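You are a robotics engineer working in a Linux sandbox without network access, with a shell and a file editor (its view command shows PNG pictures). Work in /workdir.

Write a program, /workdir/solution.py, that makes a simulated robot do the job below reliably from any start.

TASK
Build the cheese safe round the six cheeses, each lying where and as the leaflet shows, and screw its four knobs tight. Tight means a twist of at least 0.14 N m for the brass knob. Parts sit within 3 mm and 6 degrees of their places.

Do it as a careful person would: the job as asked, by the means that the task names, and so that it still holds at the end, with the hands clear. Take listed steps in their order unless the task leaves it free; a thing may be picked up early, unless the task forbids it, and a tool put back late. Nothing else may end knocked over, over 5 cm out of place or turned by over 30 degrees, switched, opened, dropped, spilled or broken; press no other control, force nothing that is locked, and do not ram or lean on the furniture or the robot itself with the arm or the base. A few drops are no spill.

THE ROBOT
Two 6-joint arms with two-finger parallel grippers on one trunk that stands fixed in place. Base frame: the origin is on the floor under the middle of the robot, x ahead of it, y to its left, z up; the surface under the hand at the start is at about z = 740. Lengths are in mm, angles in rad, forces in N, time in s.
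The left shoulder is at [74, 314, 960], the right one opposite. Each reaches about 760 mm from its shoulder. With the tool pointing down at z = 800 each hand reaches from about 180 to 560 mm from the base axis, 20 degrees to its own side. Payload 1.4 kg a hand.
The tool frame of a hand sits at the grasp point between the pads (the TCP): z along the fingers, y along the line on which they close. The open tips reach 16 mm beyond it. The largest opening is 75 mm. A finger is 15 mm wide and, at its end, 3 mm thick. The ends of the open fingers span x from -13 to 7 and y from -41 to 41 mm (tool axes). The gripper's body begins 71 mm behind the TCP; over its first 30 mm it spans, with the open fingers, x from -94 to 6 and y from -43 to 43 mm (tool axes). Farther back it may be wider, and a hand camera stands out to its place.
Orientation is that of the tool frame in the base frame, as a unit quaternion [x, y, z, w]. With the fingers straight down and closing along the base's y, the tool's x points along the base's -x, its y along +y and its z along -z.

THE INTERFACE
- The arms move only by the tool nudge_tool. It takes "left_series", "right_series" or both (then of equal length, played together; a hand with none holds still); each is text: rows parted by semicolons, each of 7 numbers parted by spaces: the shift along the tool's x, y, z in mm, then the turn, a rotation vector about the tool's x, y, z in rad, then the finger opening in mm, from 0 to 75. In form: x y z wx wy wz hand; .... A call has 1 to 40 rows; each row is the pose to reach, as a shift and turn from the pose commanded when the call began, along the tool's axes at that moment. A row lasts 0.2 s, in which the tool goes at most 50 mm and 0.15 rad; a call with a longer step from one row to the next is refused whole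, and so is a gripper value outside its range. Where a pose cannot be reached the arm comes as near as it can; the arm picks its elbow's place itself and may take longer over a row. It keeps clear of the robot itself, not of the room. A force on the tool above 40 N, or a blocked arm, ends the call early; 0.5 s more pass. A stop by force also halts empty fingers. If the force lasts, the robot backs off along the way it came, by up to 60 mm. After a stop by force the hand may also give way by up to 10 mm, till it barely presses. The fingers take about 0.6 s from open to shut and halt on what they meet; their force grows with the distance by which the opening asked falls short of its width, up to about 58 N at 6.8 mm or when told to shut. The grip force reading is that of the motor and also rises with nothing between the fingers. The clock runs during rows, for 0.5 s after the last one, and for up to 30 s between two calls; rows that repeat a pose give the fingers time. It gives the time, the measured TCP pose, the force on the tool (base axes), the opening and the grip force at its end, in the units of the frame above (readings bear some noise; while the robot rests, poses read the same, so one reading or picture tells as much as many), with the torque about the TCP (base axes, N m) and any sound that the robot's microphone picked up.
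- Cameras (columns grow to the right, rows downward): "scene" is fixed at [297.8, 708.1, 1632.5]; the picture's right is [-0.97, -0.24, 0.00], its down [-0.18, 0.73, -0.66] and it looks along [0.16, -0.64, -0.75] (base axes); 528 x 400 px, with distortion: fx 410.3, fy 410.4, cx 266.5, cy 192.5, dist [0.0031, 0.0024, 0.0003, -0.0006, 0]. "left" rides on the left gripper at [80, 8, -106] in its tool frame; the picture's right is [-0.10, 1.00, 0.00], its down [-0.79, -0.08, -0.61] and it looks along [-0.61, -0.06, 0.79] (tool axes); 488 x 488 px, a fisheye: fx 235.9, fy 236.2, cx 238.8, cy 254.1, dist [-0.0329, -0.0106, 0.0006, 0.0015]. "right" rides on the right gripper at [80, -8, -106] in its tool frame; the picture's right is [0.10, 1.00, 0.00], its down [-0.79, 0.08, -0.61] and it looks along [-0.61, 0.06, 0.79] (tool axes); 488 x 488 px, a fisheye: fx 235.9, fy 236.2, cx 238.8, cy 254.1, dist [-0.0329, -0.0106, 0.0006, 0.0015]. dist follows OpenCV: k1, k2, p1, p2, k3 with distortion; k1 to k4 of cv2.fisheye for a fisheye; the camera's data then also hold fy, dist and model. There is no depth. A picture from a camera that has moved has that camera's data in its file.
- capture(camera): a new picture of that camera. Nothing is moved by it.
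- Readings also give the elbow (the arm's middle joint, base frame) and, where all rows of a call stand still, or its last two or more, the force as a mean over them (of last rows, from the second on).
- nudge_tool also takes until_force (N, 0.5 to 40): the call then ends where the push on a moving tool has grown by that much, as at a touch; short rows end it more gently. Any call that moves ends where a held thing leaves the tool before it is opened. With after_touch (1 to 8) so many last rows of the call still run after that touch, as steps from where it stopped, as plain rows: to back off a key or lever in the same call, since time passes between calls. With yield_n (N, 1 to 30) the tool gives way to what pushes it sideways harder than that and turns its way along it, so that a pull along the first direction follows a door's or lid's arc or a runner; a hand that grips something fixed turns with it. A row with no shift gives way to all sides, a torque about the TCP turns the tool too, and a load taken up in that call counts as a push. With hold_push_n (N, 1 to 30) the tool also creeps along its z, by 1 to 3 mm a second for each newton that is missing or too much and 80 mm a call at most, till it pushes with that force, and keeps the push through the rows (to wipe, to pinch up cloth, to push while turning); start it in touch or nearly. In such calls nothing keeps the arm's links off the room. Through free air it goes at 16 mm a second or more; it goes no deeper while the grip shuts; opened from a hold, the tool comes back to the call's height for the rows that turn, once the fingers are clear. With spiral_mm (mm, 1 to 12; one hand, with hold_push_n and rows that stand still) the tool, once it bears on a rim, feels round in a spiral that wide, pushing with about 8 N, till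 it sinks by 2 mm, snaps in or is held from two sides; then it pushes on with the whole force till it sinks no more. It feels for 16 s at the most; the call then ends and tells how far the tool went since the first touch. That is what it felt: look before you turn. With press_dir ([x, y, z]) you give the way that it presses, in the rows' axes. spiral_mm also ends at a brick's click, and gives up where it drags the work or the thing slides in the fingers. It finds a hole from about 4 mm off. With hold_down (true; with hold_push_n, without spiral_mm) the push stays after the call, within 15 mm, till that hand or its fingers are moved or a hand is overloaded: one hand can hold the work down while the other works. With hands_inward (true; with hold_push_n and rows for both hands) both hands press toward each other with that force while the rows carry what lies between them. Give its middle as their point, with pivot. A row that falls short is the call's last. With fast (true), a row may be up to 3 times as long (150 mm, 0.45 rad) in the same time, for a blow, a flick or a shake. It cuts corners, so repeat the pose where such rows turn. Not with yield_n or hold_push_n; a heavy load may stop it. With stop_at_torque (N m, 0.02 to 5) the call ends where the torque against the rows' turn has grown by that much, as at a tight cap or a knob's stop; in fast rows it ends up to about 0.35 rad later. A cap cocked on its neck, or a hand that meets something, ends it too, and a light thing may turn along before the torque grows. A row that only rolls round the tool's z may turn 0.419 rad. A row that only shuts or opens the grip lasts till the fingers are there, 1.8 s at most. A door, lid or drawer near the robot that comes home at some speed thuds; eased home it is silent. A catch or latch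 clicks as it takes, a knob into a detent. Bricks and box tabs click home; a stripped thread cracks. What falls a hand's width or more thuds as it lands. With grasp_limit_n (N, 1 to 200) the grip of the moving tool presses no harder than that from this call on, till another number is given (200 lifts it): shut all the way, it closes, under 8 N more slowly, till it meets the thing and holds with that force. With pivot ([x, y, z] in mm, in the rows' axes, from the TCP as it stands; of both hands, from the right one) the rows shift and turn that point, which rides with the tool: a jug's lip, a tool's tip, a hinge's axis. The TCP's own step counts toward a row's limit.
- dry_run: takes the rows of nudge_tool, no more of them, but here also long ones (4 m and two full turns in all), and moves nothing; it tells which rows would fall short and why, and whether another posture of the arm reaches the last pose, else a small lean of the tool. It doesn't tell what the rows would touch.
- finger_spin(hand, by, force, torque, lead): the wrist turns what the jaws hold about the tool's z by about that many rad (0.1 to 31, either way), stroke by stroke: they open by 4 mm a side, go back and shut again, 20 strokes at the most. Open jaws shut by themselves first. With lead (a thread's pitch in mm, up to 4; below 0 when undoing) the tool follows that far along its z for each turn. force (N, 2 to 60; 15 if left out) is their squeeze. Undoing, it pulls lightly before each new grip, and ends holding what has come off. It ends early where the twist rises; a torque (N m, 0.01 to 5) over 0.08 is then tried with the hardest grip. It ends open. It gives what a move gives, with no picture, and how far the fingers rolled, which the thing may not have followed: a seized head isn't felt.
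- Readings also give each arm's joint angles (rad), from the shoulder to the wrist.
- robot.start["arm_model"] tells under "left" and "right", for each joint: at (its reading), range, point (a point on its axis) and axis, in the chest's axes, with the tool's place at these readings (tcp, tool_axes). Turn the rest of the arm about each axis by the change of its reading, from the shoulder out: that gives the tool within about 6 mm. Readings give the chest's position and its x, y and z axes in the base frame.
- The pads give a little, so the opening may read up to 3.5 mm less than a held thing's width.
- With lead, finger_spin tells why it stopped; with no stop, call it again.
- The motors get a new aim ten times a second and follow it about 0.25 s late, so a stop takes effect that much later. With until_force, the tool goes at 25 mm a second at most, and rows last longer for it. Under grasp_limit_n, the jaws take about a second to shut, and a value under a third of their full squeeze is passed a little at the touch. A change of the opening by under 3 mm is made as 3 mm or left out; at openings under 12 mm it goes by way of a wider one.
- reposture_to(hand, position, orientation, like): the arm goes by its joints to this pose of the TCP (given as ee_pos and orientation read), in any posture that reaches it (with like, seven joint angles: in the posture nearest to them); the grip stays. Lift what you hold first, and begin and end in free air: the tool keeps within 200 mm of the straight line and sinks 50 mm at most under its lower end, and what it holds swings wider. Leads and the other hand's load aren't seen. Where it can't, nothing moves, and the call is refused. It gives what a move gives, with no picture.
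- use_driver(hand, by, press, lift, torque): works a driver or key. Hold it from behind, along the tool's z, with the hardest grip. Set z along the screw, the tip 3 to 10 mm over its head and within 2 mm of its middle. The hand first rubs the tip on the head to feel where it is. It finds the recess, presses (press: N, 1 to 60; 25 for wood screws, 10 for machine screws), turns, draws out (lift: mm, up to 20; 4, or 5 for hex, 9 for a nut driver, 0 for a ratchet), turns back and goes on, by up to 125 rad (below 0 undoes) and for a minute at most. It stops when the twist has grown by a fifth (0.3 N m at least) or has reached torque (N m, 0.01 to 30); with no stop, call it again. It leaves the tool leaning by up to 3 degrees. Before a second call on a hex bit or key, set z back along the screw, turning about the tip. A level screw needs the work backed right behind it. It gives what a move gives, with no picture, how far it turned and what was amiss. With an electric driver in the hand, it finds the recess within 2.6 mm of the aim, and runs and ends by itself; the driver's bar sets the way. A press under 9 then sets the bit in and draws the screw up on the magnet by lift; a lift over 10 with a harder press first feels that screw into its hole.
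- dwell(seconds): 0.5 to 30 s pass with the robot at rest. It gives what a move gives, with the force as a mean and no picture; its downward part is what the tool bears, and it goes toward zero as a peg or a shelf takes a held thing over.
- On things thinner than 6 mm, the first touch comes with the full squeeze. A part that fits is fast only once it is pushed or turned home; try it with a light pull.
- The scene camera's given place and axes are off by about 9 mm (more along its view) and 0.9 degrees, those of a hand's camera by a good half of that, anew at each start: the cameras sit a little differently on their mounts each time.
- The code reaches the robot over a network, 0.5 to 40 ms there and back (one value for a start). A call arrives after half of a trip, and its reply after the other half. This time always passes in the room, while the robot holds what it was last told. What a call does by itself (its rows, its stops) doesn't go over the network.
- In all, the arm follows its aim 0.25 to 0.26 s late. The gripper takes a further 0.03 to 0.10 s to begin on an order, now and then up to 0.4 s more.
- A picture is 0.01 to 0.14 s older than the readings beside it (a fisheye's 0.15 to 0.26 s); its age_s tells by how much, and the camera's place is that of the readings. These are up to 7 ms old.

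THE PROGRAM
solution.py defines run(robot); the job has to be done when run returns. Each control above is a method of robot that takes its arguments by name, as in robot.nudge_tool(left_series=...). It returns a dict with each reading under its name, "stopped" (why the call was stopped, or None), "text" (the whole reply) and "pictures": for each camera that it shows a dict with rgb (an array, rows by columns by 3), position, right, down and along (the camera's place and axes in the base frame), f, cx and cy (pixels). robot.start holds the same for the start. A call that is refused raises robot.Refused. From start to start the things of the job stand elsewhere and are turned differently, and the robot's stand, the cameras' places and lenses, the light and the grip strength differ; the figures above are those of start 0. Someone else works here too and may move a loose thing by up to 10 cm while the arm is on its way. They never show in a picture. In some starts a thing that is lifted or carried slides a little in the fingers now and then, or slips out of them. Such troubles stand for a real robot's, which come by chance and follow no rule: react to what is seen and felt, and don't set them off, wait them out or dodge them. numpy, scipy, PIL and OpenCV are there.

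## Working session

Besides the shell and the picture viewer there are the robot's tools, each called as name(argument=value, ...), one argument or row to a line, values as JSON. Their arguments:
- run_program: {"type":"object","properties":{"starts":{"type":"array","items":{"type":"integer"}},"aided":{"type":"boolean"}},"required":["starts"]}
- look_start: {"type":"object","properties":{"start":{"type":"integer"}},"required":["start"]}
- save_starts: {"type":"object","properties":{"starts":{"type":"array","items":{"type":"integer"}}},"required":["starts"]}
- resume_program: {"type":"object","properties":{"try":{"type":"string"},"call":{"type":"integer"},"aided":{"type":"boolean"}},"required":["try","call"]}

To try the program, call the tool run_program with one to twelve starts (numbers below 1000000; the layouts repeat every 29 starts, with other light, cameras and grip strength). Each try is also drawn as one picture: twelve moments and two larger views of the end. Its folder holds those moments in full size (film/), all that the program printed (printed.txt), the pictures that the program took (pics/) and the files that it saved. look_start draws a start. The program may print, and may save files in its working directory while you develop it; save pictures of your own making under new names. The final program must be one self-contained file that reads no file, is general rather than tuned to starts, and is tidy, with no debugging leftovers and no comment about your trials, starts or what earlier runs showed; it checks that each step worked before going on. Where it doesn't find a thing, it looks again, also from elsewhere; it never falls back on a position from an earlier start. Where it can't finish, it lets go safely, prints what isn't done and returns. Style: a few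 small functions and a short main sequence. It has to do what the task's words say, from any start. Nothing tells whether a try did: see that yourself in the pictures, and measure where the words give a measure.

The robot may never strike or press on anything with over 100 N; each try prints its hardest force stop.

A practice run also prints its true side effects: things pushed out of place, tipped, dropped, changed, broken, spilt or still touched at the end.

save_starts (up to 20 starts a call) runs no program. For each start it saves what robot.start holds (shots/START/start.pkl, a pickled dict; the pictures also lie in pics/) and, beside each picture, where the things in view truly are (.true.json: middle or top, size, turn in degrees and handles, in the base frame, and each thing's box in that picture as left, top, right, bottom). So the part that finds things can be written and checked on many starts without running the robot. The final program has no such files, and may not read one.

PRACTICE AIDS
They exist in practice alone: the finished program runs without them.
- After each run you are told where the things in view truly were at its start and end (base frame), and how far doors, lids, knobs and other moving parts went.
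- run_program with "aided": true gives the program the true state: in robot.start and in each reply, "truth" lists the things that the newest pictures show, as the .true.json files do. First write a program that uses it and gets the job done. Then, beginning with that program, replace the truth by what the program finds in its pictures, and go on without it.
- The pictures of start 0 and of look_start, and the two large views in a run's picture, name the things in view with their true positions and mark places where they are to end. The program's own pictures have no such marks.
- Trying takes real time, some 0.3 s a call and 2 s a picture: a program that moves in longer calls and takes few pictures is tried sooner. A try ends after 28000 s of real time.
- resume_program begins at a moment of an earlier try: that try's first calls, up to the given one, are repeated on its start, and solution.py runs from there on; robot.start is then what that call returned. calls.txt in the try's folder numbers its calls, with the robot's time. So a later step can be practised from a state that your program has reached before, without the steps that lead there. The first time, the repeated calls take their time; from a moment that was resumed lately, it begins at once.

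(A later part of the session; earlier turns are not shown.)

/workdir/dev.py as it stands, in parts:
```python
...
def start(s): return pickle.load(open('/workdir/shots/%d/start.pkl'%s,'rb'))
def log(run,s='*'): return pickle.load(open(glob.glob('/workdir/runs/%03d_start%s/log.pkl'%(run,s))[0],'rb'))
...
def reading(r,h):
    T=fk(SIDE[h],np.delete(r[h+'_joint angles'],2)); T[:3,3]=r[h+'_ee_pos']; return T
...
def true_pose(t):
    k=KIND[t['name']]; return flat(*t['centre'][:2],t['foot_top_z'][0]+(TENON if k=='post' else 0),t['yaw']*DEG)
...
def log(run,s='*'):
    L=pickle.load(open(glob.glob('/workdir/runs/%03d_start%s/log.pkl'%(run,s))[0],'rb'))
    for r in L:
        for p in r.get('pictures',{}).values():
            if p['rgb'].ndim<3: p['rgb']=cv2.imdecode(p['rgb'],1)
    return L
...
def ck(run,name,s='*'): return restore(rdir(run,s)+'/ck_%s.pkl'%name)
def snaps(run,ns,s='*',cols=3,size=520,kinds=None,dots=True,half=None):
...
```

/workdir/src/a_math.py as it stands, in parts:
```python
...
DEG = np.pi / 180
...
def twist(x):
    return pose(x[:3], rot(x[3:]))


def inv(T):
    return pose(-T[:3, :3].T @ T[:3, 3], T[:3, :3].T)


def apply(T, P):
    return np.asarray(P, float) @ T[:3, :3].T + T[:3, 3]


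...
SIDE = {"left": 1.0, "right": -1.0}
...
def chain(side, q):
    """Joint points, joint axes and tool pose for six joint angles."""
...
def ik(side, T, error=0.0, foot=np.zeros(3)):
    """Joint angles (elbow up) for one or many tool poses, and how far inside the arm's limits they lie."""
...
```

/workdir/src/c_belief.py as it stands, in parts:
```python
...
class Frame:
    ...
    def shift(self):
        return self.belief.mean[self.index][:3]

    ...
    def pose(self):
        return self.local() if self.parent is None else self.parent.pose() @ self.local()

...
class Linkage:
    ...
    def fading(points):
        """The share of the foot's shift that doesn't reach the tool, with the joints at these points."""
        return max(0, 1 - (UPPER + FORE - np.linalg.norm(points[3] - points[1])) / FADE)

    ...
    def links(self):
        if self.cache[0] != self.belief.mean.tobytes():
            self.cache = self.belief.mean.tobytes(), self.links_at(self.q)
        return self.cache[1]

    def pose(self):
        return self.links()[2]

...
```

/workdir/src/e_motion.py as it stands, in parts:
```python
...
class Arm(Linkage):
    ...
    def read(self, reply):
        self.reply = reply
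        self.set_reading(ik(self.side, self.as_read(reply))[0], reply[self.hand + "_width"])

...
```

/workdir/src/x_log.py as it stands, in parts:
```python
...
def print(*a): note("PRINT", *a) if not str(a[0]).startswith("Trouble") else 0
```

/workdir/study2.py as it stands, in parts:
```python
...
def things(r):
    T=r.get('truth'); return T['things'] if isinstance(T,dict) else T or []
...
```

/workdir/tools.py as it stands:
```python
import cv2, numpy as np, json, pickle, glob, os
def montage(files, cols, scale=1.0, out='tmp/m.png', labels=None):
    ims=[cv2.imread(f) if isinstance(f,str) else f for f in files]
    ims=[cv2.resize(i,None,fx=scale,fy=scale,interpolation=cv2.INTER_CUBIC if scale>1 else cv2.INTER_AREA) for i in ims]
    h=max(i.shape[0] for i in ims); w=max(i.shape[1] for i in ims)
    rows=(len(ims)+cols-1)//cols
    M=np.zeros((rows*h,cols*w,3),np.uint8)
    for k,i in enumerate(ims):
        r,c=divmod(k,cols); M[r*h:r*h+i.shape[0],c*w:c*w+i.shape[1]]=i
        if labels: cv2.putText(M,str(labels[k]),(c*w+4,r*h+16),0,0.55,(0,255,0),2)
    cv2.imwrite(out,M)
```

```bash
cd /workdir && cat > z.py <<'E'
from dev import *
import study2
for st,ns in ((0,(108,109,110,111,112,148,149,174,175,209,210,245,246)),(10,(190,191,219,220)),(13,(91,92))):
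    L={r['n']:r for r in log(35,st)}
    for n in ns:
        r=L[n]
        if 'left_width' not in r: continue
        tb=[t for t in study2.things(r) if 'base' in t['name']]
        rows=len(r['args'].get('left_series',r['args'].get('right_series','')).split(';'))
        print(st,n,rows,*[(h[0],np.round(r[h+'_ee_pos']).astype(int).tolist(),np.round(r[h+'_wrist_force']).astype(int).tolist(),r[h+'_width'],r[h+'_grip_force']) for h in SIDE],(tb[0]['centre'],tb[0]['yaw'],tb[0].get('tilt')) if tb else '', r.get('sound',''))
print(log(35,0)[108]['text'])
E
export OMP_NUM_THREADS=1; python z.py 2>&1 | tail -50 | cut -c1-260; sed -n '/^\[ 1[6-9][0-9]\|^\[ 2[0-4][0-9]/p' runs/035_start10/notes.txt | grep -v "see \|moved" | cut -c1-170 | head -40
```

```text
0 108 2 ('l', [592, 115, 766], [-3, 1, 6], 11.2, 58.3) ('r', [574, -74, 767], [-4, -1, 6], 11.2, 58.4) ([688.0, 15.0, 752.0], 176.0, 0) 
0 109 28 ('l', [390, -9, 776], [2, 0, -3], 11.3, 58.5) ('r', [460, -183, 766], [0, 0, 0], 0.0, 28.7) ([527.0, -50.0, 752.0], -155.0, 0) 
0 110 1 ('l', [389, -10, 776], [0, 1, 0], 19.3, 0.0) ('r', [460, -183, 766], [0, 1, 0], 0.0, 28.3) ([527.0, -50.0, 752.0], -155.0, 0) 
0 111 4 ('l', [384, -10, 783], [0, -1, -1], 19.3, 0.1) ('r', [460, -183, 766], [0, 0, 1], 0.0, 28.1) ([527.0, -50.0, 752.0], -155.0, 0) 
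0 112 1 ('l', [384, -10, 783], [1, 0, 0], 19.3, 0.1) ('r', [458, -183, 765], [0, 0, 0], 7.9, 0.1) ([527.0, -50.0, 752.0], -155.0, 0) 
0 148 2 ('l', [391, -18, 769], [-1, 2, 7], 16.0, 4.4) ('r', [312, -482, 1006], [0, 0, -1], 7.9, 0.0) ([527.0, -50.0, 752.0], -155.0, 0) 
0 149 2 ('l', [390, -18, 770], [0, 1, 3], 11.2, 58.1) ('r', [312, -481, 1006], [0, 0, 1], 7.9, 0.0) ([527.0, -50.0, 752.0], -155.0, 0) 
0 174 2 ('l', [389, -20, 769], [0, 1, 4], 11.2, 58.1) ('r', [473, -179, 759], [-7, -2, 14], 11.2, 57.9) ([527.0, -50.0, 752.0], -155.0, 0) 
0 175 32 ('l', [360, -68, 767], [0, 1, 0], 0.0, 45.3) ('r', [493, -184, 766], [-1, 0, 2], 12.8, 58.0) ([524.0, -49.0, 752.0], -145.0, 0) 
0 209 2 ('l', [395, -24, 777], [-2, 0, 2], 11.3, 57.8) ('r', [491, -186, 760], [-5, -3, 8], 11.3, 58.4) ([524.0, -49.0, 752.0], -145.0, 0) 
0 210 26 ('l', [375, -59, 781], [0, 2, 2], 0.5, 0.0) ('r', [520, -170, 775], [-2, -1, 4], 0.9, 0.1) ([518.0, -43.0, 752.0], -129.0, 0) 
0 245 2 ('l', [390, -52, 776], [-1, 2, 0], 11.3, 58.0) ('r', [520, -182, 763], [-4, -4, 8], 11.3, 57.6) ([518.0, -43.0, 752.0], -129.0, 0) 
0 246 26 ('l', [380, -86, 772], [-1, 4, 6], 14.6, 57.8) ('r', [533, -153, 780], [0, -2, 5], 0.0, 28.2) ([503.0, -39.0, 752.0], -113.0, 0) 
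10 190 2 ('l', [617, 96, 782], [-3, -1, 7], 11.2, 54.0) ('r', [584, -131, 769], [-4, 0, 7], 11.2, 54.3) ([678.0, -27.0, 752.0], 82.0, 0) 
10 191 30 ('l', [436, 90, 785], [-1, 0, 2], 11.2, 53.5) ('r', [404, -129, 766], [0, 1, 0], 0.0, 36.6) ([525.0, -18.0, 752.0], 90.0, 0) 
10 219 2 ('l', [596, 93, 780], [-2, 1, 4], 11.2, 54.2) ('r', [595, -134, 770], [-2, 0, 7], 11.2, 54.3) ([525.0, -18.0, 752.0], 90.0, 0) 
10 220 19 ('l', [494, 97, 784], [-1, 0, 0], 11.2, 53.9) ('r', [495, -124, 778], [-1, -1, 0], 0.0, 41.3) ([436.0, -14.0, 752.0], 93.0, 0) 
13 91 25 ('l', [367, -9, 801], [8, 0, 2], 11.1, 60.3) ('r', [382, -140, 776], [7, -3, 5], 11.4, 59.7) ([500.0, -63.0, 752.0], -179.0, 0) 
13 92 5 ('l', [353, -6, 802], [-4, 3, 4], 11.1, 59.8) ('r', [346, -136, 773], [-2, -1, 0], 0.0, 46.3) ([485.0, -60.0, 752.0], -177.0, 0) 
t: 218.5
left_ee_pos: [390.3, -8.8, 776.5]
left_orientation: [-0.248, 0.906, 0.096, 0.328]
left_wrist_force: [1.6, 0.5, -2.8]
left_moment: [0.03, -0.09, -0.16]
left_width: 11.3
left_grip_force: 58.5
left_joint angles: [0.915, 0.84, 0.0, 1.515, 0.698, 2.265, 1.415]
left_elbow: [192.0, 127.9, 1136.0]
right_ee_pos: [460.5, -182.7, 765.9]
right_orientation: [-0.211, 0.935, 0.083, 0.272]
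right_wrist_force: [0.1, 0.4, 0.2]
right_moment: [0.01, -0.01, -0.02]
right_width: 0.0
right_grip_force: 28.7
right_joint angles: [0.243, 0.567, 0.0, 2.103, -0.087, 1.421, -0.159]
right_elbow: [216.9, -260.9, 1183.2]
left joints allow a turn about the tool's z of: [3.665, -0.524]
right joints allow a turn about the tool's z of: [2.269, -1.92]
chest position: [0.0, -0.1, 959.9]
chest axes: [[1.0, 0.0, -0.0001], [0.0, 1.0, 0.0], [0.0001, 0.0, 1.0]]
stopped in row 25 (right hand): the held thing left the tool; the commanded pose is now the measured one
[ 163   300]   over [ 0.1  0.1  2.5 -0.1  0.1  0.1]
[ 164   301]   down [ 0.5 -0.1 -0.  -0.1  0.1  0.1] lag [ 0.4  -0.33 -2.21]
[ 167   304]   left at [-0.3 -0.2  0.1 -0.   0.   0. ]
[ 167   304] CHECKPOINT cleared
[ 177   321]   in socket [-0.7   0.17 -2.8 ] [0.01 0.   0.  ] [-0.29 -1.06 -5.15]
[ 179   328]   grip 11.2 [-0.34 -1.77 -4.93]
[ 188   340]   in socket [ 0.6  -0.44 -1.67] [ 0.    0.   -0.01] [ 0.2   0.26 -4.93]
[ 190   347]   grip 11.2 [ 0.3   0.56 -5.12]
[ 191   352] !! stopped in row 22 (right hand): the held thing left the tool; the commanded pose is now the measured one []
[ 191   352] TROUBLE stopped in row 22 (right hand): the held thing left the tool; the commanded pose is now the measured one
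[ 195   358] site [499.1 -18.9 740.    0.    0.   88. ] 99.59 -> [378. -10. 740.   0.   0.  90.] 28.78 438
[ 195   358] PULL 5 (np.int64(60), np.int64(28)) 1.9
[ 195   358] CHECKPOINT cleared
[ 206   384]   in socket [-0.67  0.32 -0.8 ] [0. 0. 0.] [ 1.99  2.81 -0.83]
[ 208   387]   grip 11.2 [ 2.28  2.96 -0.99]
[ 217   400]   in socket [ 0.21 -0.36 -1.57] [-0. -0.  0.] [ 0.93 -0.78 -3.21]
[ 219   402]   grip 11.2 [ 0.83 -0.48 -3.31]
[ 220   406] !! stopped in row 16 (right hand): the held thing left the tool; the commanded pose is now the measured one []
[ 220   406] TROUBLE stopped in row 16 (right hand): the held thing left the tool; the commanded pose is now the measured one
[ 224   411] site [425.3 -10.  740.    0.    0.   90.6] 30.01 -> [378. -10. 740.   0.   0.  90.] 27.97 438
[ 224   411] PULL 5 (np.int64(60), np.int64(28)) 1.09
[ 224   411] CHECKPOINT cleared
[ 235   437]   in socket [-0.67 -0.29 -0.71] [-0.  0. -0.] [ 0.22  1.8  -3.44]
[ 237   444]   grip 11.2 [ 0.22  0.99 -3.55]
[ 246   457]   in socket [-0.36  0.41 -1.56] [0.   0.01 0.  ] [ 3.1  -1.07 -1.76]
[ 248   461]   grip 11.2 [ 3.09 -1.07 -1.68]
[ 249   463]   pulled [-14.12   4.69  -0.  ] [-14.58  -1.2   -0.  ] [-13.93   4.42  -5.6 ] [-14.24  -1.62  -4.92] 11.2 11.2
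```

```bash
cd /workdir && cat > z.py <<'E'
from dev import *
import study2
for st,ns in ((0,(108,109,174,175,209,210,245,246)),(10,(190,191,219,220,248,249,250,251)),(13,(90,91,92))):
    L={r['n']:r for r in log(35,st)}; job=ck(35,'cleared',st)
    print(st,[(job.belief.mean[a.offset]/DEG,a.foot.shift()) for a in job.arms])
    for n in ns:
        r=L[n]
        if 'left_width' not in r: continue
        tb=[t for t in study2.things(r) if 'base' in t['name']]
        out=[]
        for a in job.arms:
            a.read(r); T=a.pose(); B=true_pose(tb[0])
            out+=[a.hand[0],apply(inv(B)@T,(6,0,16)).round(1),'tilt',round(np.arccos(-T[2,2])/DEG),'fade',round(a.fading(a.links()[0]),2),a.width]
        print(st,n,*out)
E
export OMP_NUM_THREADS=1; python z.py 2>&1 | tail -50 | cut -c1-260; grep -h "pulled\|slid to\|left the tool" runs/02[0-4]*/notes.txt runs/033*/notes.txt | cut -c1-150 | head -50
```

```text
0 [(array([ 0.57,  0.76, -0.99, -2.34,  1.73, -1.23]), array([-22.51,   0.97,   0.25])), (array([ 0.83,  0.08, -0.45, -6.79,  0.64, -2.05]), array([-34.44,  -0.91,   5.3 ]))]
0 108 l [110.4 -90.7  16.7] tilt 35 fade 0 11.2 r [107.8  83.5  18.2] tilt 35 fade 0.5 11.2
0 109 l [115.1 -94.9  24.7] tilt 43 fade 0 11.3 r [116.5  81.1  26.9] tilt 39 fade 0 0.0
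0 174 l [123.5 -81.4  17.2] tilt 35 fade 0 11.2 r [104.4  82.6  17.6] tilt 35 fade 0 11.2
0 175 l [157.2 -77.   14.8] tilt 36 fade 0 0.0 r [102.7  81.5  19.3] tilt 31 fade 0 12.8
0 209 l [ 97.9 -89.6  16.8] tilt 36 fade 0.76 11.3 r [104.9  82.2  16.1] tilt 34 fade 0 11.3
0 210 l [ 117.6 -103.7   25. ] tilt 34 fade 0 0.5 r [92.8 70.  25. ] tilt 31 fade 0 0.9
0 245 l [ 99.5 -94.   16.9] tilt 35 fade 0.36 11.3 r [102.6  78.2  17.1] tilt 35 fade 0 11.3
0 246 l [104.  -99.9  17.7] tilt 32 fade 0 14.6 r [82.7 65.7 27.2] tilt 30 fade 0.22 0.0
10 [(array([ 0.73,  0.1 ,  0.6 ,  1.74,  1.45, -2.12]), array([ 4.1 , -0.61,  4.27])), (array([ 0.7 , -0.2 , -0.28, -1.34, -0.09,  0.92]), array([-11.41,  -5.8 ,  -0.15]))]
10 190 l [114.5  83.7  18.1] tilt 35 fade 0.02 11.2 r [-114.4   82.7   18.5] tilt 35 fade 0 11.2
10 191 l [114.3  91.4  27.6] tilt 42 fade 0 11.2 r [-109.8  123.6   16.4] tilt 36 fade 0 0.0
10 219 l [114.8 -64.5  17.9] tilt 35 fade 0 11.2 r [-113.9  -65.8   18.9] tilt 35 fade 0 11.2
10 220 l [114.1 -61.2  24.9] tilt 41 fade 0 11.2 r [-110.9  -50.8   29. ] tilt 40 fade 0 0.0
10 248 l [115.6 -64.7  19.4] tilt 35 fade 0 11.2 r [-115.   -66.8   18.9] tilt 35 fade 0 11.2
10 249 l [113.6 -60.7  22. ] tilt 38 fade 0 11.2 r [-110.5  -65.    20.8] tilt 39 fade 0 11.2
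10 250 l [114.  -61.6  22.5] tilt 38 fade 0 11.2 r [-111.8  -64.9   21. ] tilt 38 fade 0 11.2
10 251 l [113.7 -62.4  22.6] tilt 38 fade 0 11.2 r [-112.7  -66.1   21. ] tilt 38 fade 0 11.2
13 [(array([-0.09, -0.31,  2.42,  5.44, -1.18,  0.66]), array([33.06,  6.63,  6.55])), (array([-0.01,  0.26, -0.72,  0.  , -0.51,  2.91]), array([-7.47, -3.4 , -0.76]))]
13 90 l [100.5 -96.2  18. ] tilt 35 fade 0 11.1 r [120.7  73.3  17.4] tilt 35 fade 0 11.1
13 91 l [118.4 -92.7  26.8] tilt 41 fade 0 11.1 r [122.4  72.3  22.2] tilt 35 fade 0 11.4
13 92 l [113.1 -97.4  29.2] tilt 42 fade 0 11.1 r [146.5  65.4  19.8] tilt 36 fade 0 0.0
[ 178   320]   pulled [-8.26  4.36 -0.  ] [-11.35   4.67   0.  ] [-8.76  4.66 -3.49] [-11.33   4.65   1.05] 11.3 11.6
[ 179   322]   pulled [ 0.6  -0.41 -0.  ] [-0.24 -0.5   0.  ] [-8.12  4.22 -2.99] [-11.48   4.23   1.05] 11.3 11.6
[ 103   209] !! stopped in row 14 (right hand): the held thing left the tool; the commanded pose is now the measured one []
[ 103   209] TROUBLE stopped in row 14 (right hand): the held thing left the tool; the commanded pose is now the measured one
[ 128   255]   pulled [-14.81  -1.12  -0.  ] [-10.19  -0.39  -0.  ] [-14.2   -1.72  -0.97] [-10.67  -0.59  -1.55] 11.9 11.2
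[ 129   256]   pulled [-0.71  1.45 -0.  ] [ 0.86  0.87 -0.  ] [-15.02  -0.44  -1.17] [-9.66  0.42 -1.35] 11.5 11.2
[ 129   256]   pulled [-0.71  1.45 -0.  ] [ 0.86  0.87 -0.  ] [-15.02  -0.44  -1.17] [-9.66  0.42 -1.35] 11.5 11.2
[ 129   256]   pulled [-0.71  1.45 -0.  ] [ 0.86  0.87 -0.  ] [-15.02  -0.44  -1.17] [-9.66  0.42 -1.35] 11.5 11.2
[ 136   264]   slid to [483.6 -26.7 740.2  -0.    0.2  25.2] [480. -25. 740.   0.   0.  26.]
[ 179   336] !! stopped in row 1 (right hand): the held thing left the tool; the commanded pose is now the measured one []
[ 179   336] TROUBLE stopped in row 1 (right hand): the held thing left the tool; the commanded pose is now the measured one
[  94   193] !! stopped in row 17 (right hand): the held thing left the tool; the commanded pose is now the measured one []
[  94   193] TROUBLE stopped in row 17 (right hand): the held thing left the tool; the commanded pose is now the measured one
[ 275   553]   pulled [-16.19   4.73  -0.  ] [-29.38  -1.8   -0.  ] [-16.22   4.48  -4.97] [-30.17  -1.56  -5.32] 11.1 11.4
[ 121   250]   pulled [-22.49   1.98  -0.  ] [-22.19   2.09  -0.  ] [-22.47   1.83  -2.55] [-22.61   2.09  -1.34] 11.5 12.0
[ 122   251]   pulled [-2.67 -0.4  -0.  ] [-1.14 -0.37 -0.  ] [-25.16   1.41  -2.95] [-23.81   2.08  -1.04] 11.5 12.0
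[ 122   251]   pulled [-2.67 -0.4  -0.  ] [-1.14 -0.37 -0.  ] [-25.16   1.41  -2.95] [-23.81   2.08  -1.04] 11.5 12.0
[ 122   251]   pulled [-2.67 -0.4  -0.  ] [-1.14 -0.37 -0.  ] [-25.16   1.41  -2.95] [-23.81   2.08  -1.04] 11.5 12.0
[ 129   258]   slid to [392.8  16.  740.2  -0.    0.1  -5.8] [385.4  18.3 740.   -0.    0.   -5.1]
[ 145   293]   pulled [-15.7    3.44  -0.  ] [-16.81  -1.05  -0.  ] [-15.64   3.47  -2.49] [-17.23  -0.99  -1.78] 11.3 11.3
[ 146   295]   pulled [ 1.4  1.8 -0. ] [ 1.49 -1.7  -0.  ] [-14.14   5.21  -3.29] [-15.53  -2.54  -2.08] 11.3 11.3
[ 146   295]   pulled [ 1.4  1.8 -0. ] [ 1.49 -1.7  -0.  ] [-14.14   5.21  -3.29] [-15.53  -2.54  -2.08] 11.3 11.3
[ 146   295]   pulled [ 1.4  1.8 -0. ] [ 1.49 -1.7  -0.  ] [-14.14   5.21  -3.29] [-15.53  -2.54  -2.08] 11.3 11.3
[ 153   303]   slid to [332.   19.4 740.5  -0.    0.1  -8. ] [330.   20.  740.   -0.    0.   -8.1]
```

```bash
cd /workdir && cat > z.py <<'E'
from dev import *
rows=[]
for run,st in ((35,0),(35,10),(35,13),(33,13),(33,20)):
    L=log(run,st); S=start(st); aim={h:reading(S,h) for h in SIDE}; one=[]
    for r in L:
        if r['call']!='nudge_tool': continue
        for h in SIDE:
            T=reading(r,h)
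            if h+'_series' in r['args']:
                v=np.array(r['args'][h+'_series'].split(';')[-1].split(),float)
                aim[h]=T if r['stopped'] or 'out of reach' in r['text'] else aim[h]@twist(v[:6])
                if r['stopped']: continue
                q=ik(SIDE[h],T)[0]; dq=ik(SIDE[h],aim[h])[0]-q; P,A,_=chain(SIDE[h],q)
                F,M=np.array(r[h+'_wrist_force']),np.array(r[h+'_moment'])
                tau=-(np.cross(A,(T[:3,3]-P)/1000)@F+A@M)
                one.append((*dq,*tau))
    one=np.array(one); print(run,st,len(one),'K',[round((one[:,6+i]@one[:,i])/(one[:,i]@one[:,i]),1) for i in range(6)],'corr',[round(np.corrcoef(one[:,i],one[:,6+i])[0,1],2) for i in range(6)],'tau sd',one[:,6:].std(0), 'dq',np.median(np.abs(one[:,:6]),0)/DEG)
E
export OMP_NUM_THREADS=1; python z.py 2>&1 | tail -50 | sed 's/np.float64//g' | cut -c1-300
```

```text
35 0 194 K [(1.9), (38.9), (0.6), (7.8), (0.6), (0.1)] corr [(0.03), (0.33), (0.01), (0.19), (0.05), (0.02)] tau sd [0.29 1.04 0.49 0.28 0.09 0.04] dq [0.08 0.19 0.27 0.4  0.18 0.16]
35 10 225 K [(9.3), (47.3), (3.7), (11.8), (1.3), (0.7)] corr [(0.1), (0.33), (0.03), (0.49), (0.09), (0.09)] tau sd [0.28 0.99 0.57 0.27 0.1  0.04] dq [0.11 0.18 0.25 0.32 0.18 0.14]
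35 13 640 K [(8.6), (9.2), (21.0), (7.8), (6.1), (2.9)] corr [(0.17), (0.37), (0.22), (0.35), (0.53), (0.3)] tau sd [0.35 1.18 0.8  0.32 0.13 0.05] dq [0.17 0.43 0.42 0.41 0.35 0.15]
33 13 449 K [(21.6), (264.4), (39.3), (3.1), (6.9), (2.7)] corr [(0.09), (0.86), (0.12), (0.24), (0.65), (0.28)] tau sd [0.29 2.79 1.35 0.26 0.13 0.04] dq [0.07 0.27 0.25 0.4  0.24 0.15]
33 20 110 K [(-2.0), (47.2), (-5.3), (12.7), (1.9), (0.7)] corr [(0.02), (0.35), (-0.08), (0.32), (0.06), (0.07)] tau sd [0.23 0.49 0.39 0.24 0.09 0.04] dq [0.06 0.13 0.15 0.26 0.11 0.14]
```

```bash
cd /workdir && cat > z.py <<'E'
from dev import *
for run,st in ((35,10),(35,13),(33,13),(33,20),(33,0),(33,5),(33,10),(33,23)):
    L=log(run,st); S=start(st); aim={h:reading(S,h) for h in SIDE}; k=0
    for r in L:
        if r['call']!='nudge_tool': continue
        for h in SIDE:
            T=reading(r,h)
            if h+'_series' in r['args']:
                v=np.array(r['args'][h+'_series'].split(';')[-1].split(),float)
                aim[h]=T if r['stopped'] or 'out of reach' in r['text'] else aim[h]@twist(v[:6])
                if r['stopped']: continue
                q=ik(SIDE[h],T)[0]; dq=ik(SIDE[h],aim[h])[0]-q; P,A,_=chain(SIDE[h],q)
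                F,M=np.array(r[h+'_wrist_force']),np.array(r[h+'_moment'])
                tau=-(np.cross(A,(T[:3,3]-P)/1000)@F+A@M)
                if np.linalg.norm((aim[h]-T)[:2,3])>8 and 'left_series' in r['args'] and 'right_series' in r['args'] and k<6:
                    k+=1; print(run,st,r['n'],h[0],'lag',(aim[h]-T)[:3,3].round(1),'F',F,'dq',(dq/DEG).round(1),'tau',tau.round(1))
E
export OMP_NUM_THREADS=1; python z.py 2>&1 | tail -50 | sed 's/np.float64//g' | cut -c1-300
```

```text
35 10 249 l lag [-13.8   4.1  -6.2] F [4.4 0.4 0.4] dq [ 0.3 -0.3  0.6  2.9 -0.4  0.7] tau [ 1.1  1.   1.7  1.  -0.4 -0. ]
35 10 249 r lag [-14.4  -1.5  -4.5] F [ 5.2 -0.2  0.3] dq [ 0.2 -0.4  0.2  3.6 -1.   1.3] tau [ 0.9  1.1  2.1  1.2 -0.3  0.1]
35 10 250 l lag [-12.6   6.5  -6.4] F [ 6.1 -1.4 -0.1] dq [ 0.2 -0.2  0.4  3.2  0.3  0.5] tau [ 0.7  1.1  2.4  1.3 -0.2 -0.1]
35 10 250 r lag [-12.9  -3.4  -4.8] F [ 4.4 -0.2  0.3] dq [ 0.1 -0.3  0.5  2.7 -0.5  0.7] tau [ 0.7  0.9  1.7  0.9 -0.3  0.1]
35 13 91 l lag [-23.7   4.  -14.1] F [7.6 0.3 2.1] dq [ 0.7 -0.1  0.6  4.6 -4.1  0.9] tau [ 2.4  1.7  2.4  1.2 -1.   0. ]
35 13 91 r lag [-42.3   1.6  -7.8] F [ 7.4 -3.3  5. ] dq [ 0.4  0.3  0.7  7.4 -4.5  2.1] tau [ 2.3  2.9  3.8  1.8 -0.9  0.4]
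35 13 121 l lag [-19.9   8.   -8.4] F [6.  0.8 2.2] dq [ 0.5 -0.3  0.6  3.8 -1.7  1.6] tau [ 1.9  1.2  1.9  0.8 -0.6  0.2]
35 13 121 r lag [-18.    7.4  -4.8] F [ 7.9 -3.4  0.2] dq [ 0.6 -0.7  0.7  3.3 -2.8  1.5] tau [ 2.7  1.3  2.4  1.4 -0.8  0.2]
35 13 122 l lag [-19.8  10.7  -9.1] F [ 5.4 -0.1  2.6] dq [ 0.2 -0.4  0.8  4.1 -2.1  1.2] tau [ 1.4  1.3  2.1  0.9 -0.5  0.2]
35 13 122 r lag [-16.9   7.5  -4.9] F [ 6.4 -4.3  0.3] dq [ 0.5 -0.6  0.7  2.8 -3.1  1.6] tau [ 2.8  0.9  1.7  0.9 -0.9  0.3]
33 13 275 l lag [-16.2   4.5  -5. ] F [ 4.4 -1.2  0.1] dq [ 0.4  0.2  0.2  3.  -2.1  0.5] tau [ 0.9  0.8  1.7  1.1 -0.5 -0.1]
33 13 275 r lag [-30.2  -1.6  -5.3] F [ 7.7 -0.7  1.7] dq [ 0.2  0.2  0.3  5.2 -4.7  1.6] tau [ 1.7  1.6  2.9  1.5 -0.9  0.3]
33 0 128 l lag [-14.2  -1.7  -1. ] F [7.9 0.1 0.7] dq [ 0.4 -0.2  0.5  1.3 -2.1  2.8] tau [ 2.   1.3  2.4  1.3 -0.6  0.5]
33 0 128 r lag [-10.7  -0.6  -1.5] F [ 2.3 -0.3  0.3] dq [ 0.2 -0.2  0.4  1.9 -0.8 -0.6] tau [ 0.6  0.7  1.1  0.7 -0.3 -0.1]
33 0 129 l lag [-15.   -0.4  -1.2] F [ 8.1 -1.  -1.8] dq [ 0.3 -0.2  0.2  2.  -2.4  2.2] tau [ 2.   0.5  2.2  1.4 -0.5  0.3]
33 0 129 r lag [-9.7  0.4 -1.3] F [ 2.3 -0.5  1.6] dq [ 0.3 -0.2  0.4  1.6 -0.6 -0.1] tau [ 0.5  1.   1.2  0.6 -0.2  0.1]
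33 5 121 l lag [-22.5   1.8  -2.5] F [6.1 1.7 1.7] dq [ 0.3  0.1 -0.1  4.2 -4.   0.9] tau [ 1.8  1.1  1.8  0.9 -0.9  0.1]
33 5 121 r lag [-22.6   2.1  -1.3] F [ 7.5 -3.1 -0.1] dq [ 0.3 -0.   0.1  3.  -5.1  1.7] tau [ 2.5  0.4  1.2  0.6 -1.1  0.2]
33 5 122 l lag [-25.2   1.4  -2.9] F [6.  0.5 2.9] dq [ 0.4  0.   0.1  4.1 -4.7  1.6] tau [ 1.3  1.6  2.3  1.1 -0.9  0.2]
33 5 122 r lag [-23.8   2.1  -1. ] F [ 7.8 -3.   1.5] dq [ 0.3 -0.2  0.2  2.9 -5.7  1.6] tau [ 2.5  0.9  1.5  0.7 -1.2  0.3]
33 5 145 l lag [-15.6   3.5  -2.5] F [ 4.6 -0.5 -0.6] dq [ 0.1 -0.4  0.1  3.9 -1.2  0.5] tau [ 0.7  0.8  1.8  1.2 -0.3  0. ]
33 5 145 r lag [-17.2  -1.   -1.8] F [ 5.2 -0.3  0.4] dq [ 0.2 -0.6  0.6  3.4 -2.   1.5] tau [ 1.1  1.1  1.9  1.1 -0.6  0.2]
```

```bash
cd /workdir && sed -n '/^\[ 5[0-9][0-9]\|^\[ 6[0-9][0-9]/p' runs/035_start13/notes.txt | cut -c1-200 | sed 's/finger+ .*finger- [0-9.]*\/[0-9]*//' | head -130
```

```text
[ 503   843]   try -0.65 -1.13 [ 1.3  0.6 16.  -0.1 -0.1 -0.1]
[ 505   845]   see left post 0.57/115 base 0.56/49 shelf 0.52/161 pyramid 0.24/24 yellow 0.16/31 log 0.42/48 square 0.36/96 post 0.22/99  
[ 505   845]    -> [ 1.2  2.1 13.1  0.2  0.1 -0.4] [ 1.74  3.55 -1.89]
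[ 509   850]   try 0.65 -1.13 [ 0.1  1.2 17.7 -0.  -0.2  0. ]
[ 511   852]   see left post 0.57/115 base 0.55/50 shelf 0.52/159 pyramid 0.21/22 yellow 0.10/31 log 0.47/44 square 0.33/96 post 0.18/100  
[ 511   852]    -> [-0.   2.2 12.3  0.4 -0.2  0.1] [ 1.74  3.3  -1.7 ]
[ 515   857]   try 2.6 0.0 [-3.  -0.1 17.8  0.   0.1 -0. ]
[ 517   859]   see left post 0.56/127 base 0.58/50 shelf 0.52/156 pyramid 0.30/20 yellow 0.17/31 log 0.45/42 square 0.34/96 post 0.18/97  
[ 517   859]    -> [-3.1  1.3 12.2  0.2  0.2 -0.1] [ 1.41  4.07 -0.95]
[ 521   864]   try 2.1 1.53 [-1.2 -2.1 16.1 -0.1 -0.1  0. ]
[ 523   866]   see left post 0.59/126 base 0.56/49 shelf 0.50/159 pyramid 0.33/22 yellow 0.16/32 log 0.45/43 square 0.35/96 post 0.18/98  
[ 523   866]    -> [ 0.  -0.7 12.   0.2 -0.4 -0.1] [ 2.08  4.04 -0.81]
[ 527   872]   try 0.8 2.47 [-1.  -2.6 17.5 -0.1 -0.  -0. ]
[ 529   874]   see left post 0.60/126 base 0.54/51 shelf 0.50/157 pyramid 0.25/21 yellow 0.13/32 log 0.47/42 square 0.36/96 post 0.20/100  
[ 529   874]    -> [-1.4 -1.6 12.   0.1 -0.  -0.2] [ 2.49  5.31 -0.41]
[ 533   879]   try -0.8 2.47 [ 0.3 -3.  18.   0.2  0.   0.2]
[ 535   881]   see left post 0.60/126 base 0.59/50 shelf 0.52/161 pyramid 0.34/23 yellow 0.18/33 log 0.43/47 square 0.37/96 post 0.17/99  
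[ 535   881]    -> [ 1.9 -2.1 11.7  0.4 -0.2  0.1] [1.81 3.99 0.7 ]
[ 539   886]   try -2.1 1.53 [ 1.7 -0.9 18.6 -0.   0.1  0.1]
[ 541   888]   see left post 0.59/126 base 0.59/46 shelf 0.51/162 pyramid 0.21/24 yellow 0.14/30 log 0.44/48 square 0.38/96 post 0.18/99  
[ 541   888]    -> [ 2.4 -1.2 11.8  0.  -0.1  0.1] [ 2.02  3.81 -0.71]
[ 545   893]   try -2.6 0.0 [ 2.9 -0.2 15.4  0.1 -0.3 -0.1]
[ 547   895]   see left post 0.57/126 base 0.60/46 shelf 0.47/160 pyramid 0.24/27 yellow 0.13/30 log 0.45/48 square 0.37/96 post 0.18/99  
[ 547   895]    -> [ 3.4  0.3 11.7  0.2 -0.3  0. ] [ 1.27  2.76 -0.41]
[ 551   900]   try -2.1 -1.53 [ 2.   2.  17.1 -0.1  0.1 -0.1]
[ 553   902]   see left post 0.57/114 base 0.63/45 shelf 0.52/159 pyramid 0.27/25 yellow 0.14/30 log 0.42/48 square 0.38/96 post 0.18/99  
[ 553   902]    -> [ 2.7  2.  11.9 -0.   0.1 -0.1] [ 2.04  3.66 -1.13]
[ 557   907]   try -0.8 -2.47 [ 0.6  2.2 17.2 -0.2  0.1  0.1]
[ 559   909]   see left post 0.57/113 base 0.58/49 shelf 0.51/159 pyramid 0.26/23 yellow 0.13/31 log 0.44/48 square 0.38/96 post 0.17/99  
[ 559   909]    -> [ 1.1  2.4 11.4  0.1  0.  -0. ] [ 2.21  2.07 -1.01]
[ 563   914]   try 0.8 -2.47 [-0.6  2.7 18.1  0.2 -0.1  0.1]
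[ 565   916]   see left post 0.57/113 base 0.56/49 shelf 0.46/159 pyramid 0.13/22 yellow 0.14/31 log 0.45/44 square 0.36/96 post 0.15/99  
[ 565   916]    -> [-0.1  3.1 11.   0.4 -0.3 -0. ] [ 1.71  3.11 -1.03]
[ 569   921]   see left post 0.55/114 base 0.57/50 shelf 0.44/156 pyramid 0.20/19 yellow 0.16/31 log 0.44/42 square 0.36/96 post 0.16/99  
[ 569   921]   home [-3.6  3.6  9.8  0.3  0.5 -0.2] [-1.85  4.04 -8.81]
[ 569   921] trouble the post sticks on its way down
[ 573   926]   see left post 0.59/131 base 0.22/52 shelf 0.48/159 pyramid 0.15/19 yellow 0.11/32 log 0.45/40 square 0.31/96 post 0.19/98  
[ 573   926]   over [-2.2 -0.7 27.5  0.3 -1.3  0.5]
[ 575   928]   see left post 0.57/119 base 0.61/46 shelf 0.30/155 pyramid 0.21/23 yellow 0.15/30 log 0.40/49 square 0.30/96 post 0.16/98  
[ 578   932]   try 0 0 [-0.1  1.1 19.6  0.1  0.1 -0. ]
[ 580   934]   see left post 0.57/125 base 0.55/50 shelf 0.35/150 pyramid 0.07/19 yellow 0.13/32 log 0.13/41 square 0.29/96 post 0.15/97  
[ 580   934]    -> [-1.3  2.2 10.1  0.6 -0.1 -0. ] [1.96 3.81 1.85]
[ 584   938]   see left post 0.55/113 base 0.58/48 shelf 0.34/149 pyramid 0.08/19 yellow 0.16/31 log 0.41/44 square 0.32/97 post 0.18/98  
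[ 584   938]   home [ 0.4  2.7  8.1  0.4 -0.4 -0.3] [-0.82  2.76 -7.83]
[ 584   938] trouble the post sticks on its way down
[ 586   943] TROUBLE the post sticks on its way down
[ 589   948]   see left post 0.58/131  
[ 594   955]   over [ 0.   0.5  2.5 -0.   0.2 -0.1]
[ 595   956]   down [ 0.3  0.5  0.  -0.1  0.2 -0.1] lag [0.34 3.15 0.31]
[ 598   959]   see left post 0.79/131  
[ 598   959]   left at [ 0.   0.7  0.1 -0.1 -0.  -0.2]
[ 598   959] PICK post 1.24 left 23 tilt 10.0 w 26.0 [321.3 141.8] -> [306.2  34.  765.3   0.2   0.1 -90.9]
[ 600   964]   see left post 0.81/130  
[ 600   964]   moved [-0.8 -0.2 -0.   0.  -0.   0. ]
[ 603   969]   at grasp [ 0.2  0.  -0.3 -0.2 -0.1 -0.2] lag [1.   2.83 1.72]
[ 604   971]   grip 25.5 35.3
[ 607   974]   see left post 0.66/129  
[ 607   974]   in hand [-0.68 -0.15  0.58  0.5   0.65 -0.15] lag [-1.52  0.85  4.15] 25.5 35.5
[ 609   978]   see left post 0.61/129 base 0.76/146 shelf 0.61/197 pyramid 0.17/16 white 0.23/32 heart 0.57/66 log 0.58/22 post 0.91/16  
[ 609   978]   over [-3.3 -5.  28.1 -0.1 -0.3 -0.2]
[ 611   980]   see left post 0.64/129 base 0.78/161 shelf 0.61/192 pyramid 0.14/12 white 0.23/32 heart 0.58/60 log 0.60/18 post 0.90/14  
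[ 614   984]   try 0 0 [ 1.   0.  17.9  0.  -0.1  0.1]
[ 616   986]   see left post 0.62/127 base 0.79/162 shelf 0.64/194 pyramid 0.16/13 white 0.22/30 heart 0.58/62 log 0.63/18 post 0.85/11  
[ 616   986]    -> [-0.   0.4 10.8 -0.1  0.   0.1] [ 0.34  1.44 -0.41]
[ 620   990]   see left post 0.62/127 base 0.81/159 shelf 0.62/190 pyramid 0.13/9 white 0.34/33 heart 0.60/55 log 0.75/14  post 0.87/5 
[ 620   990]   home [ 0.3  0.4 -1.7 -0.3  0.2 -0.1] [-0.62  1.    0.65]
[ 623   994]   see left post 0.80/131 base 0.80/185 shelf 0.58/270 pyramid 0.13/15 white 0.17/26 heart 0.60/73 log 0.69/29 post 0.85/18  
[ 623   994]   left at [-0.6  0.  -0.1  0.2 -0.2 -0.1]
[ 623   994] PICK post 1.8 left 14 tilt 20.0 w 26.0 [430.5 259. ] -> [505.8  31.  765.4  -0.   -0.3 179.2]
[ 625  1001]   see left post 0.77/78 post rack 0.74/88 post 0.71/135  
[ 625  1001]   moved [ 1.2 -0.4 -0.1 -0.  -0.1  0.2]
[ 629  1007]   at grasp [ 0.   0.2 -0.2 -0.2 -0.   0.2] lag [-0.87  3.32  3.  ]
[ 630  1008]   grip 25.5 35.2
[ 633  1011]   see left post 0.56/108  
[ 633  1011]   in hand [-0.28  0.   -0.51 -0.61  0.41  0.58] lag [-1.88  2.52  3.51] 25.5 34.9
[ 635  1017]   see left post 0.62/131 base 0.57/55 shelf 0.31/157 pyramid 0.21/21 yellow 0.16/29 log 0.38/39 square 0.23/96 post 0.15/98  
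[ 635  1017]   over [-7.8 -0.9 25.9  0.7 -0.  -0.7]
[ 637  1019]   see left post 0.57/120 base 0.59/48 shelf 0.35/160 pyramid 0.15/29 yellow 0.18/31 log 0.45/50 square 0.31/96 post 0.17/100  
[ 640  1024]   try 0 0 [ 0.1 -0.3 17.3  0.1 -0.1 -0.1]
[ 642  1026]   see left post 0.59/125 base 0.54/49 shelf 0.40/161 pyramid 0.18/23 yellow 0.13/32 log 0.14/45 square 0.33/96 post 0.15/99  
[ 642  1026]    -> [ 1.   1.1 10.4  0.6 -0.5  0.2] [1.47 4.11 1.15]
[ 646  1030]   see left post 0.58/126 base 0.60/47 shelf 0.34/154 pyramid 0.16/22 yellow 0.17/32 log 0.41/46 square 0.34/96 post 0.14/97  
[ 646  1030]   home [ 1.9  1.6  8.   0.1 -0.7 -0.5] [-0.08  2.1  -7.7 ]
[ 646  1030] trouble the post sticks on its way down
[ 650  1036]   see left post 0.62/120 base 0.61/61 shelf 0.41/144 pyramid 0.21/13 yellow 0.14/29 log 0.28/27 square 0.51/96 post 0.55/100  WIDE2 0.28
[ 650  1036]   over [  4.7   7.1  50.2   2.  -16.1  -1.5]
[ 652  1039]   see left post 0.65/103 base 0.19/38 shelf 0.10/65 yellow 0.12/17 square 0.14/66 post 0.26/89  WIDE6 0.20
[ 652  1039] trouble something is in the way of the left hand
[ 654  1044] TROUBLE something is in the way of the left hand
[ 658  1050]   see left post 0.55/105  
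[ 663  1057]   over [-0.5  0.2  3.  -0.   0.2 -0.1]
[ 664  1058]   down [-1.1  0.2  1.1 -0.1  0.3 -0.1] lag [1.67 3.64 1.79]
[ 667  1062]   see left post 0.78/102  
[ 667  1062]   left at [ 1.3  1.8  0.1 -0.1 -0.  -1.4]
[ 667  1062] PICK post 2.81 left 16 tilt 40.0 w 26.0 [592.2 -25.8] -> [506.2  31.  765.5  -0.   -0.4 179.2]
[ 669  1066]   see left post 0.81/131  
[ 669  1066]   moved [-0.1 -1.7  0.2  0.1 -0.   1.3]
[ 670  1069] TROUBLE something is in the way of the left hand
[ 671  1072] PICK post 2.81 left 16 tilt 40.0 w 26.0 [593.8 -25.1] -> [506.1  31.  765.4  -0.   -0.3 179.2]
[ 673  1074]   see left post 0.12/130  
[ 673  1074] TROUBLE the post is not where it was
[ 673  1074] SEARCH ['post'] [597.96 -28.66 740.  ]
[ 678  1090]   offers [('post', np.float64(0.27), array([564., 284.])), ('post', np.float64(0.26), array([475., 282.])), ('post', np.float64(0.25), array([472., 281.]))]
[ 678  1090] SEARCH ['post'] [ 270. -100.  740.]
[ 682  1104]   offers [('post', np.float64(0.3), array([505., 216.])), ('post', np.float64(0.28), array([503., 215.])), ('post', np.float64(0.23), array([496., 208.]))]
[ 682  1104] SEARCH ['post'] [270. 150. 740.]
[ 687  1118]   offers [('post', np.float64(0.23), array([283., 413.])), ('post', np.float64(0.22), array([282., 412.])), ('post', np.float64(0.22), array([283., 409.]))]
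[ 687  1118] SEARCH ['post'] [ 270. -350.  740.]
[ 692  1133]   offers [('post', np.float64(0.23), array([ 381., -635.])), ('post', np.float64(0.23), array([ 380., -636.])), ('post', np.float64(0.12), array([ 303., -635.]))]
[ 692  1133] SEARCH ['post'] [270. 400. 740.]
[ 697  1146]   offers [('post', np.float64(0.13), array([551., 452.])), ('post', np.float64(0.11), array([576., 453.])), ('post', np.float64(0.13), array([563., 457.]))]
[ 697  1146] SEARCH ['post'] [ 480. -100.  740.]
```

```bash
cd /workdir && sed -n '/^\[ 4[2-9][0-9]/p' runs/035_start13/notes.txt | cut -c1-200 | sed 's/finger+ .*finger- [0-9.]*\/[0-9]*//' | grep -A22 -m2 "PICK post" | head -48; export OMP_NUM_THREADS=1; python - <<'E' 2>&1 | tail
from dev import *
snaps(35,[505,569,635,642,650,652],s=13,half=130,kinds=['post','base'],size=500)
E
```

```text
[ 422   726] PICK post 2.48 right 6 tilt 40.0 w 26.0 [429.8 160.5] -> [ 503.8 -119.6  764.7    0.1   -0.    89.2]
[ 424   732]   see right post 0.73/123 post rack 0.65/96 post 0.70/51 post 0.73/49 post 0.73/51  
[ 424   732]   moved [ 0.6 -1.7  0.9 -0.   0.3  0.3]
[ 428   738]   at grasp [ 0.3 -0.3 -0.1  0.   0.1  0. ] lag [ 0.71 -0.29  1.5 ]
[ 429   739]   grip 25.5 35.3
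[ 432   742]   see right post 0.52/115  
[ 432   742]   in hand [ 0.54 -0.21  1.21  0.89 -0.56  0.68] lag [1.   0.89 4.94] 25.5 35.0
[ 434   747]   see right post 0.55/116 base 0.71/179 shelf 0.59/223 pyramid 0.15/33 white 0.25/19 yellow 0.17/16 heart 0.60/66 log 0.48/73 square 0.61/78  
[ 434   747]   over [-8.3 -4.5 29.3  0.3  0.2  0.1]
[ 436   749]   see right post 0.57/117 base 0.72/205 shelf 0.65/188 pyramid 0.13/34 white 0.31/19 yellow 0.13/22 heart 0.65/58 log 0.44/72 square 0.59/59  
[ 439   754]   try 0 0 [ 0.1  0.2 18.2  0.1  0.  -0. ]
[ 441   756]   see right post 0.52/111 base 0.69/201 shelf 0.63/191 pyramid 0.14/34 white 0.31/20 yellow 0.19/25 heart 0.56/56 log 0.44/71 square 0.56/63  
[ 441   756]    -> [-0.   0.1 11.2  0.1  0.1  0.1] [1.34 0.6  1.02]
[ 446   762]   see right post 0.57/111 base 0.69/199 shelf 0.63/190 pyramid 0.14/34 white 0.37/21 yellow 0.17/30 heart 0.55/54 log 0.53/69 square 0.57/55  
[ 446   762]   home [ 0.2  0.4  0.1  0.3 -0.4  0.2] [ 0.15 -0.04 -2.76]
[ 449   766]   see right post 0.75/125 base 0.71/192 shelf 0.59/237 pyramid 0.14/31 white 0.24/20 yellow 0.12/17 heart 0.57/79 log 0.48/79 square 0.65/84  
[ 449   766]   left at [-0.3 -0.   0.   0.   0.2  0.1]
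[ 449   766] PICK post 1.74 left 14 tilt 20.0 w 26.0 [431.2 211.1] -> [506.   30.3 764.8   0.   -0.1 179.2]
[ 452   778]   see left post 0.77/78 post rack 0.65/82 post 0.73/105 post 0.59/156  
[ 452   778]   moved [-2.7  1.1 -0.2 -0.2 -0.2 -0.3]
[ 456   784]   at grasp [-0.7  0.4 -0.1 -0.1 -0.2 -0. ] lag [-1.31  3.6   4.52]
[ 457   785]   grip 25.5 35.4
[ 460   788]   see left post 0.53/108  
[ 460   788]   in hand [ 1.97 -0.09  0.04 -0.43  1.07  0.36] lag [-1.84  2.43  3.24] 25.5 35.6
[ 462   794]   see left post 0.61/132 base 0.56/54 shelf 0.51/156 pyramid 0.25/20 yellow 0.15/29 log 0.43/41 square 0.31/96 post 0.18/97  
[ 462   794]   over [-8.3  1.2 28.7  0.4  0.9 -1. ]
[ 464   796]   see left post 0.57/132 base 0.58/49 shelf 0.52/161 pyramid 0.22/26 yellow 0.09/32 log 0.44/48 square 0.35/96 post 0.26/100  
[ 467   800]   try 0 0 [-0.2  0.5 17.4  0.2  0.1  0.3]
[ 469   802]   see left post 0.58/116 base 0.57/48 shelf 0.52/160 pyramid 0.22/24 yellow 0.15/31 log 0.45/46 square 0.35/96 post 0.18/100  
[ 469   802]    -> [ 1.   1.8 13.1  0.6 -0.1  0.2] [ 0.96  2.69 -1.07]
[ 473   807]   try 0 0 [-0.7  1.2 18.   0.   0.2  0.1]
[ 475   809]   see left post 0.60/127 base 0.56/50 shelf 0.52/158 pyramid 0.22/22 yellow 0.12/31 log 0.46/44 square 0.35/96 post 0.18/100  
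[ 475   809]    -> [-0.3  0.2 12.9  0.2  0.1  0.1] [ 0.75  3.3  -1.3 ]
[ 479   814]   try 1.3 0.0 [-1.  -0.1 16.2  0.  -0.1 -0.3]
[ 481   816]   see left post 0.58/127 base 0.55/50 shelf 0.52/160 pyramid 0.25/22 yellow 0.12/32 log 0.47/44 square 0.36/96 post 0.20/98  
[ 481   816]    -> [-0.1  0.3 12.9  0.3 -0.1 -0.3] [ 0.97  2.61 -2.49]
[ 485   822]   try 0.65 1.13 [ 0.1 -1.4 17.  -0.2 -0.2  0.1]
[ 487   823]   see left post 0.60/127 base 0.56/49 shelf 0.51/161 pyramid 0.26/23 yellow 0.11/31 log 0.47/44 square 0.32/96 post 0.23/99  
[ 487   823]    -> [ 0.5 -1.6 13.2 -0.1 -0.1 -0.1] [ 2.13  4.85 -0.61]
[ 491   829]   try -0.65 1.13 [ 0.7 -1.2 17.4 -0.1 -0.  -0.1]
```

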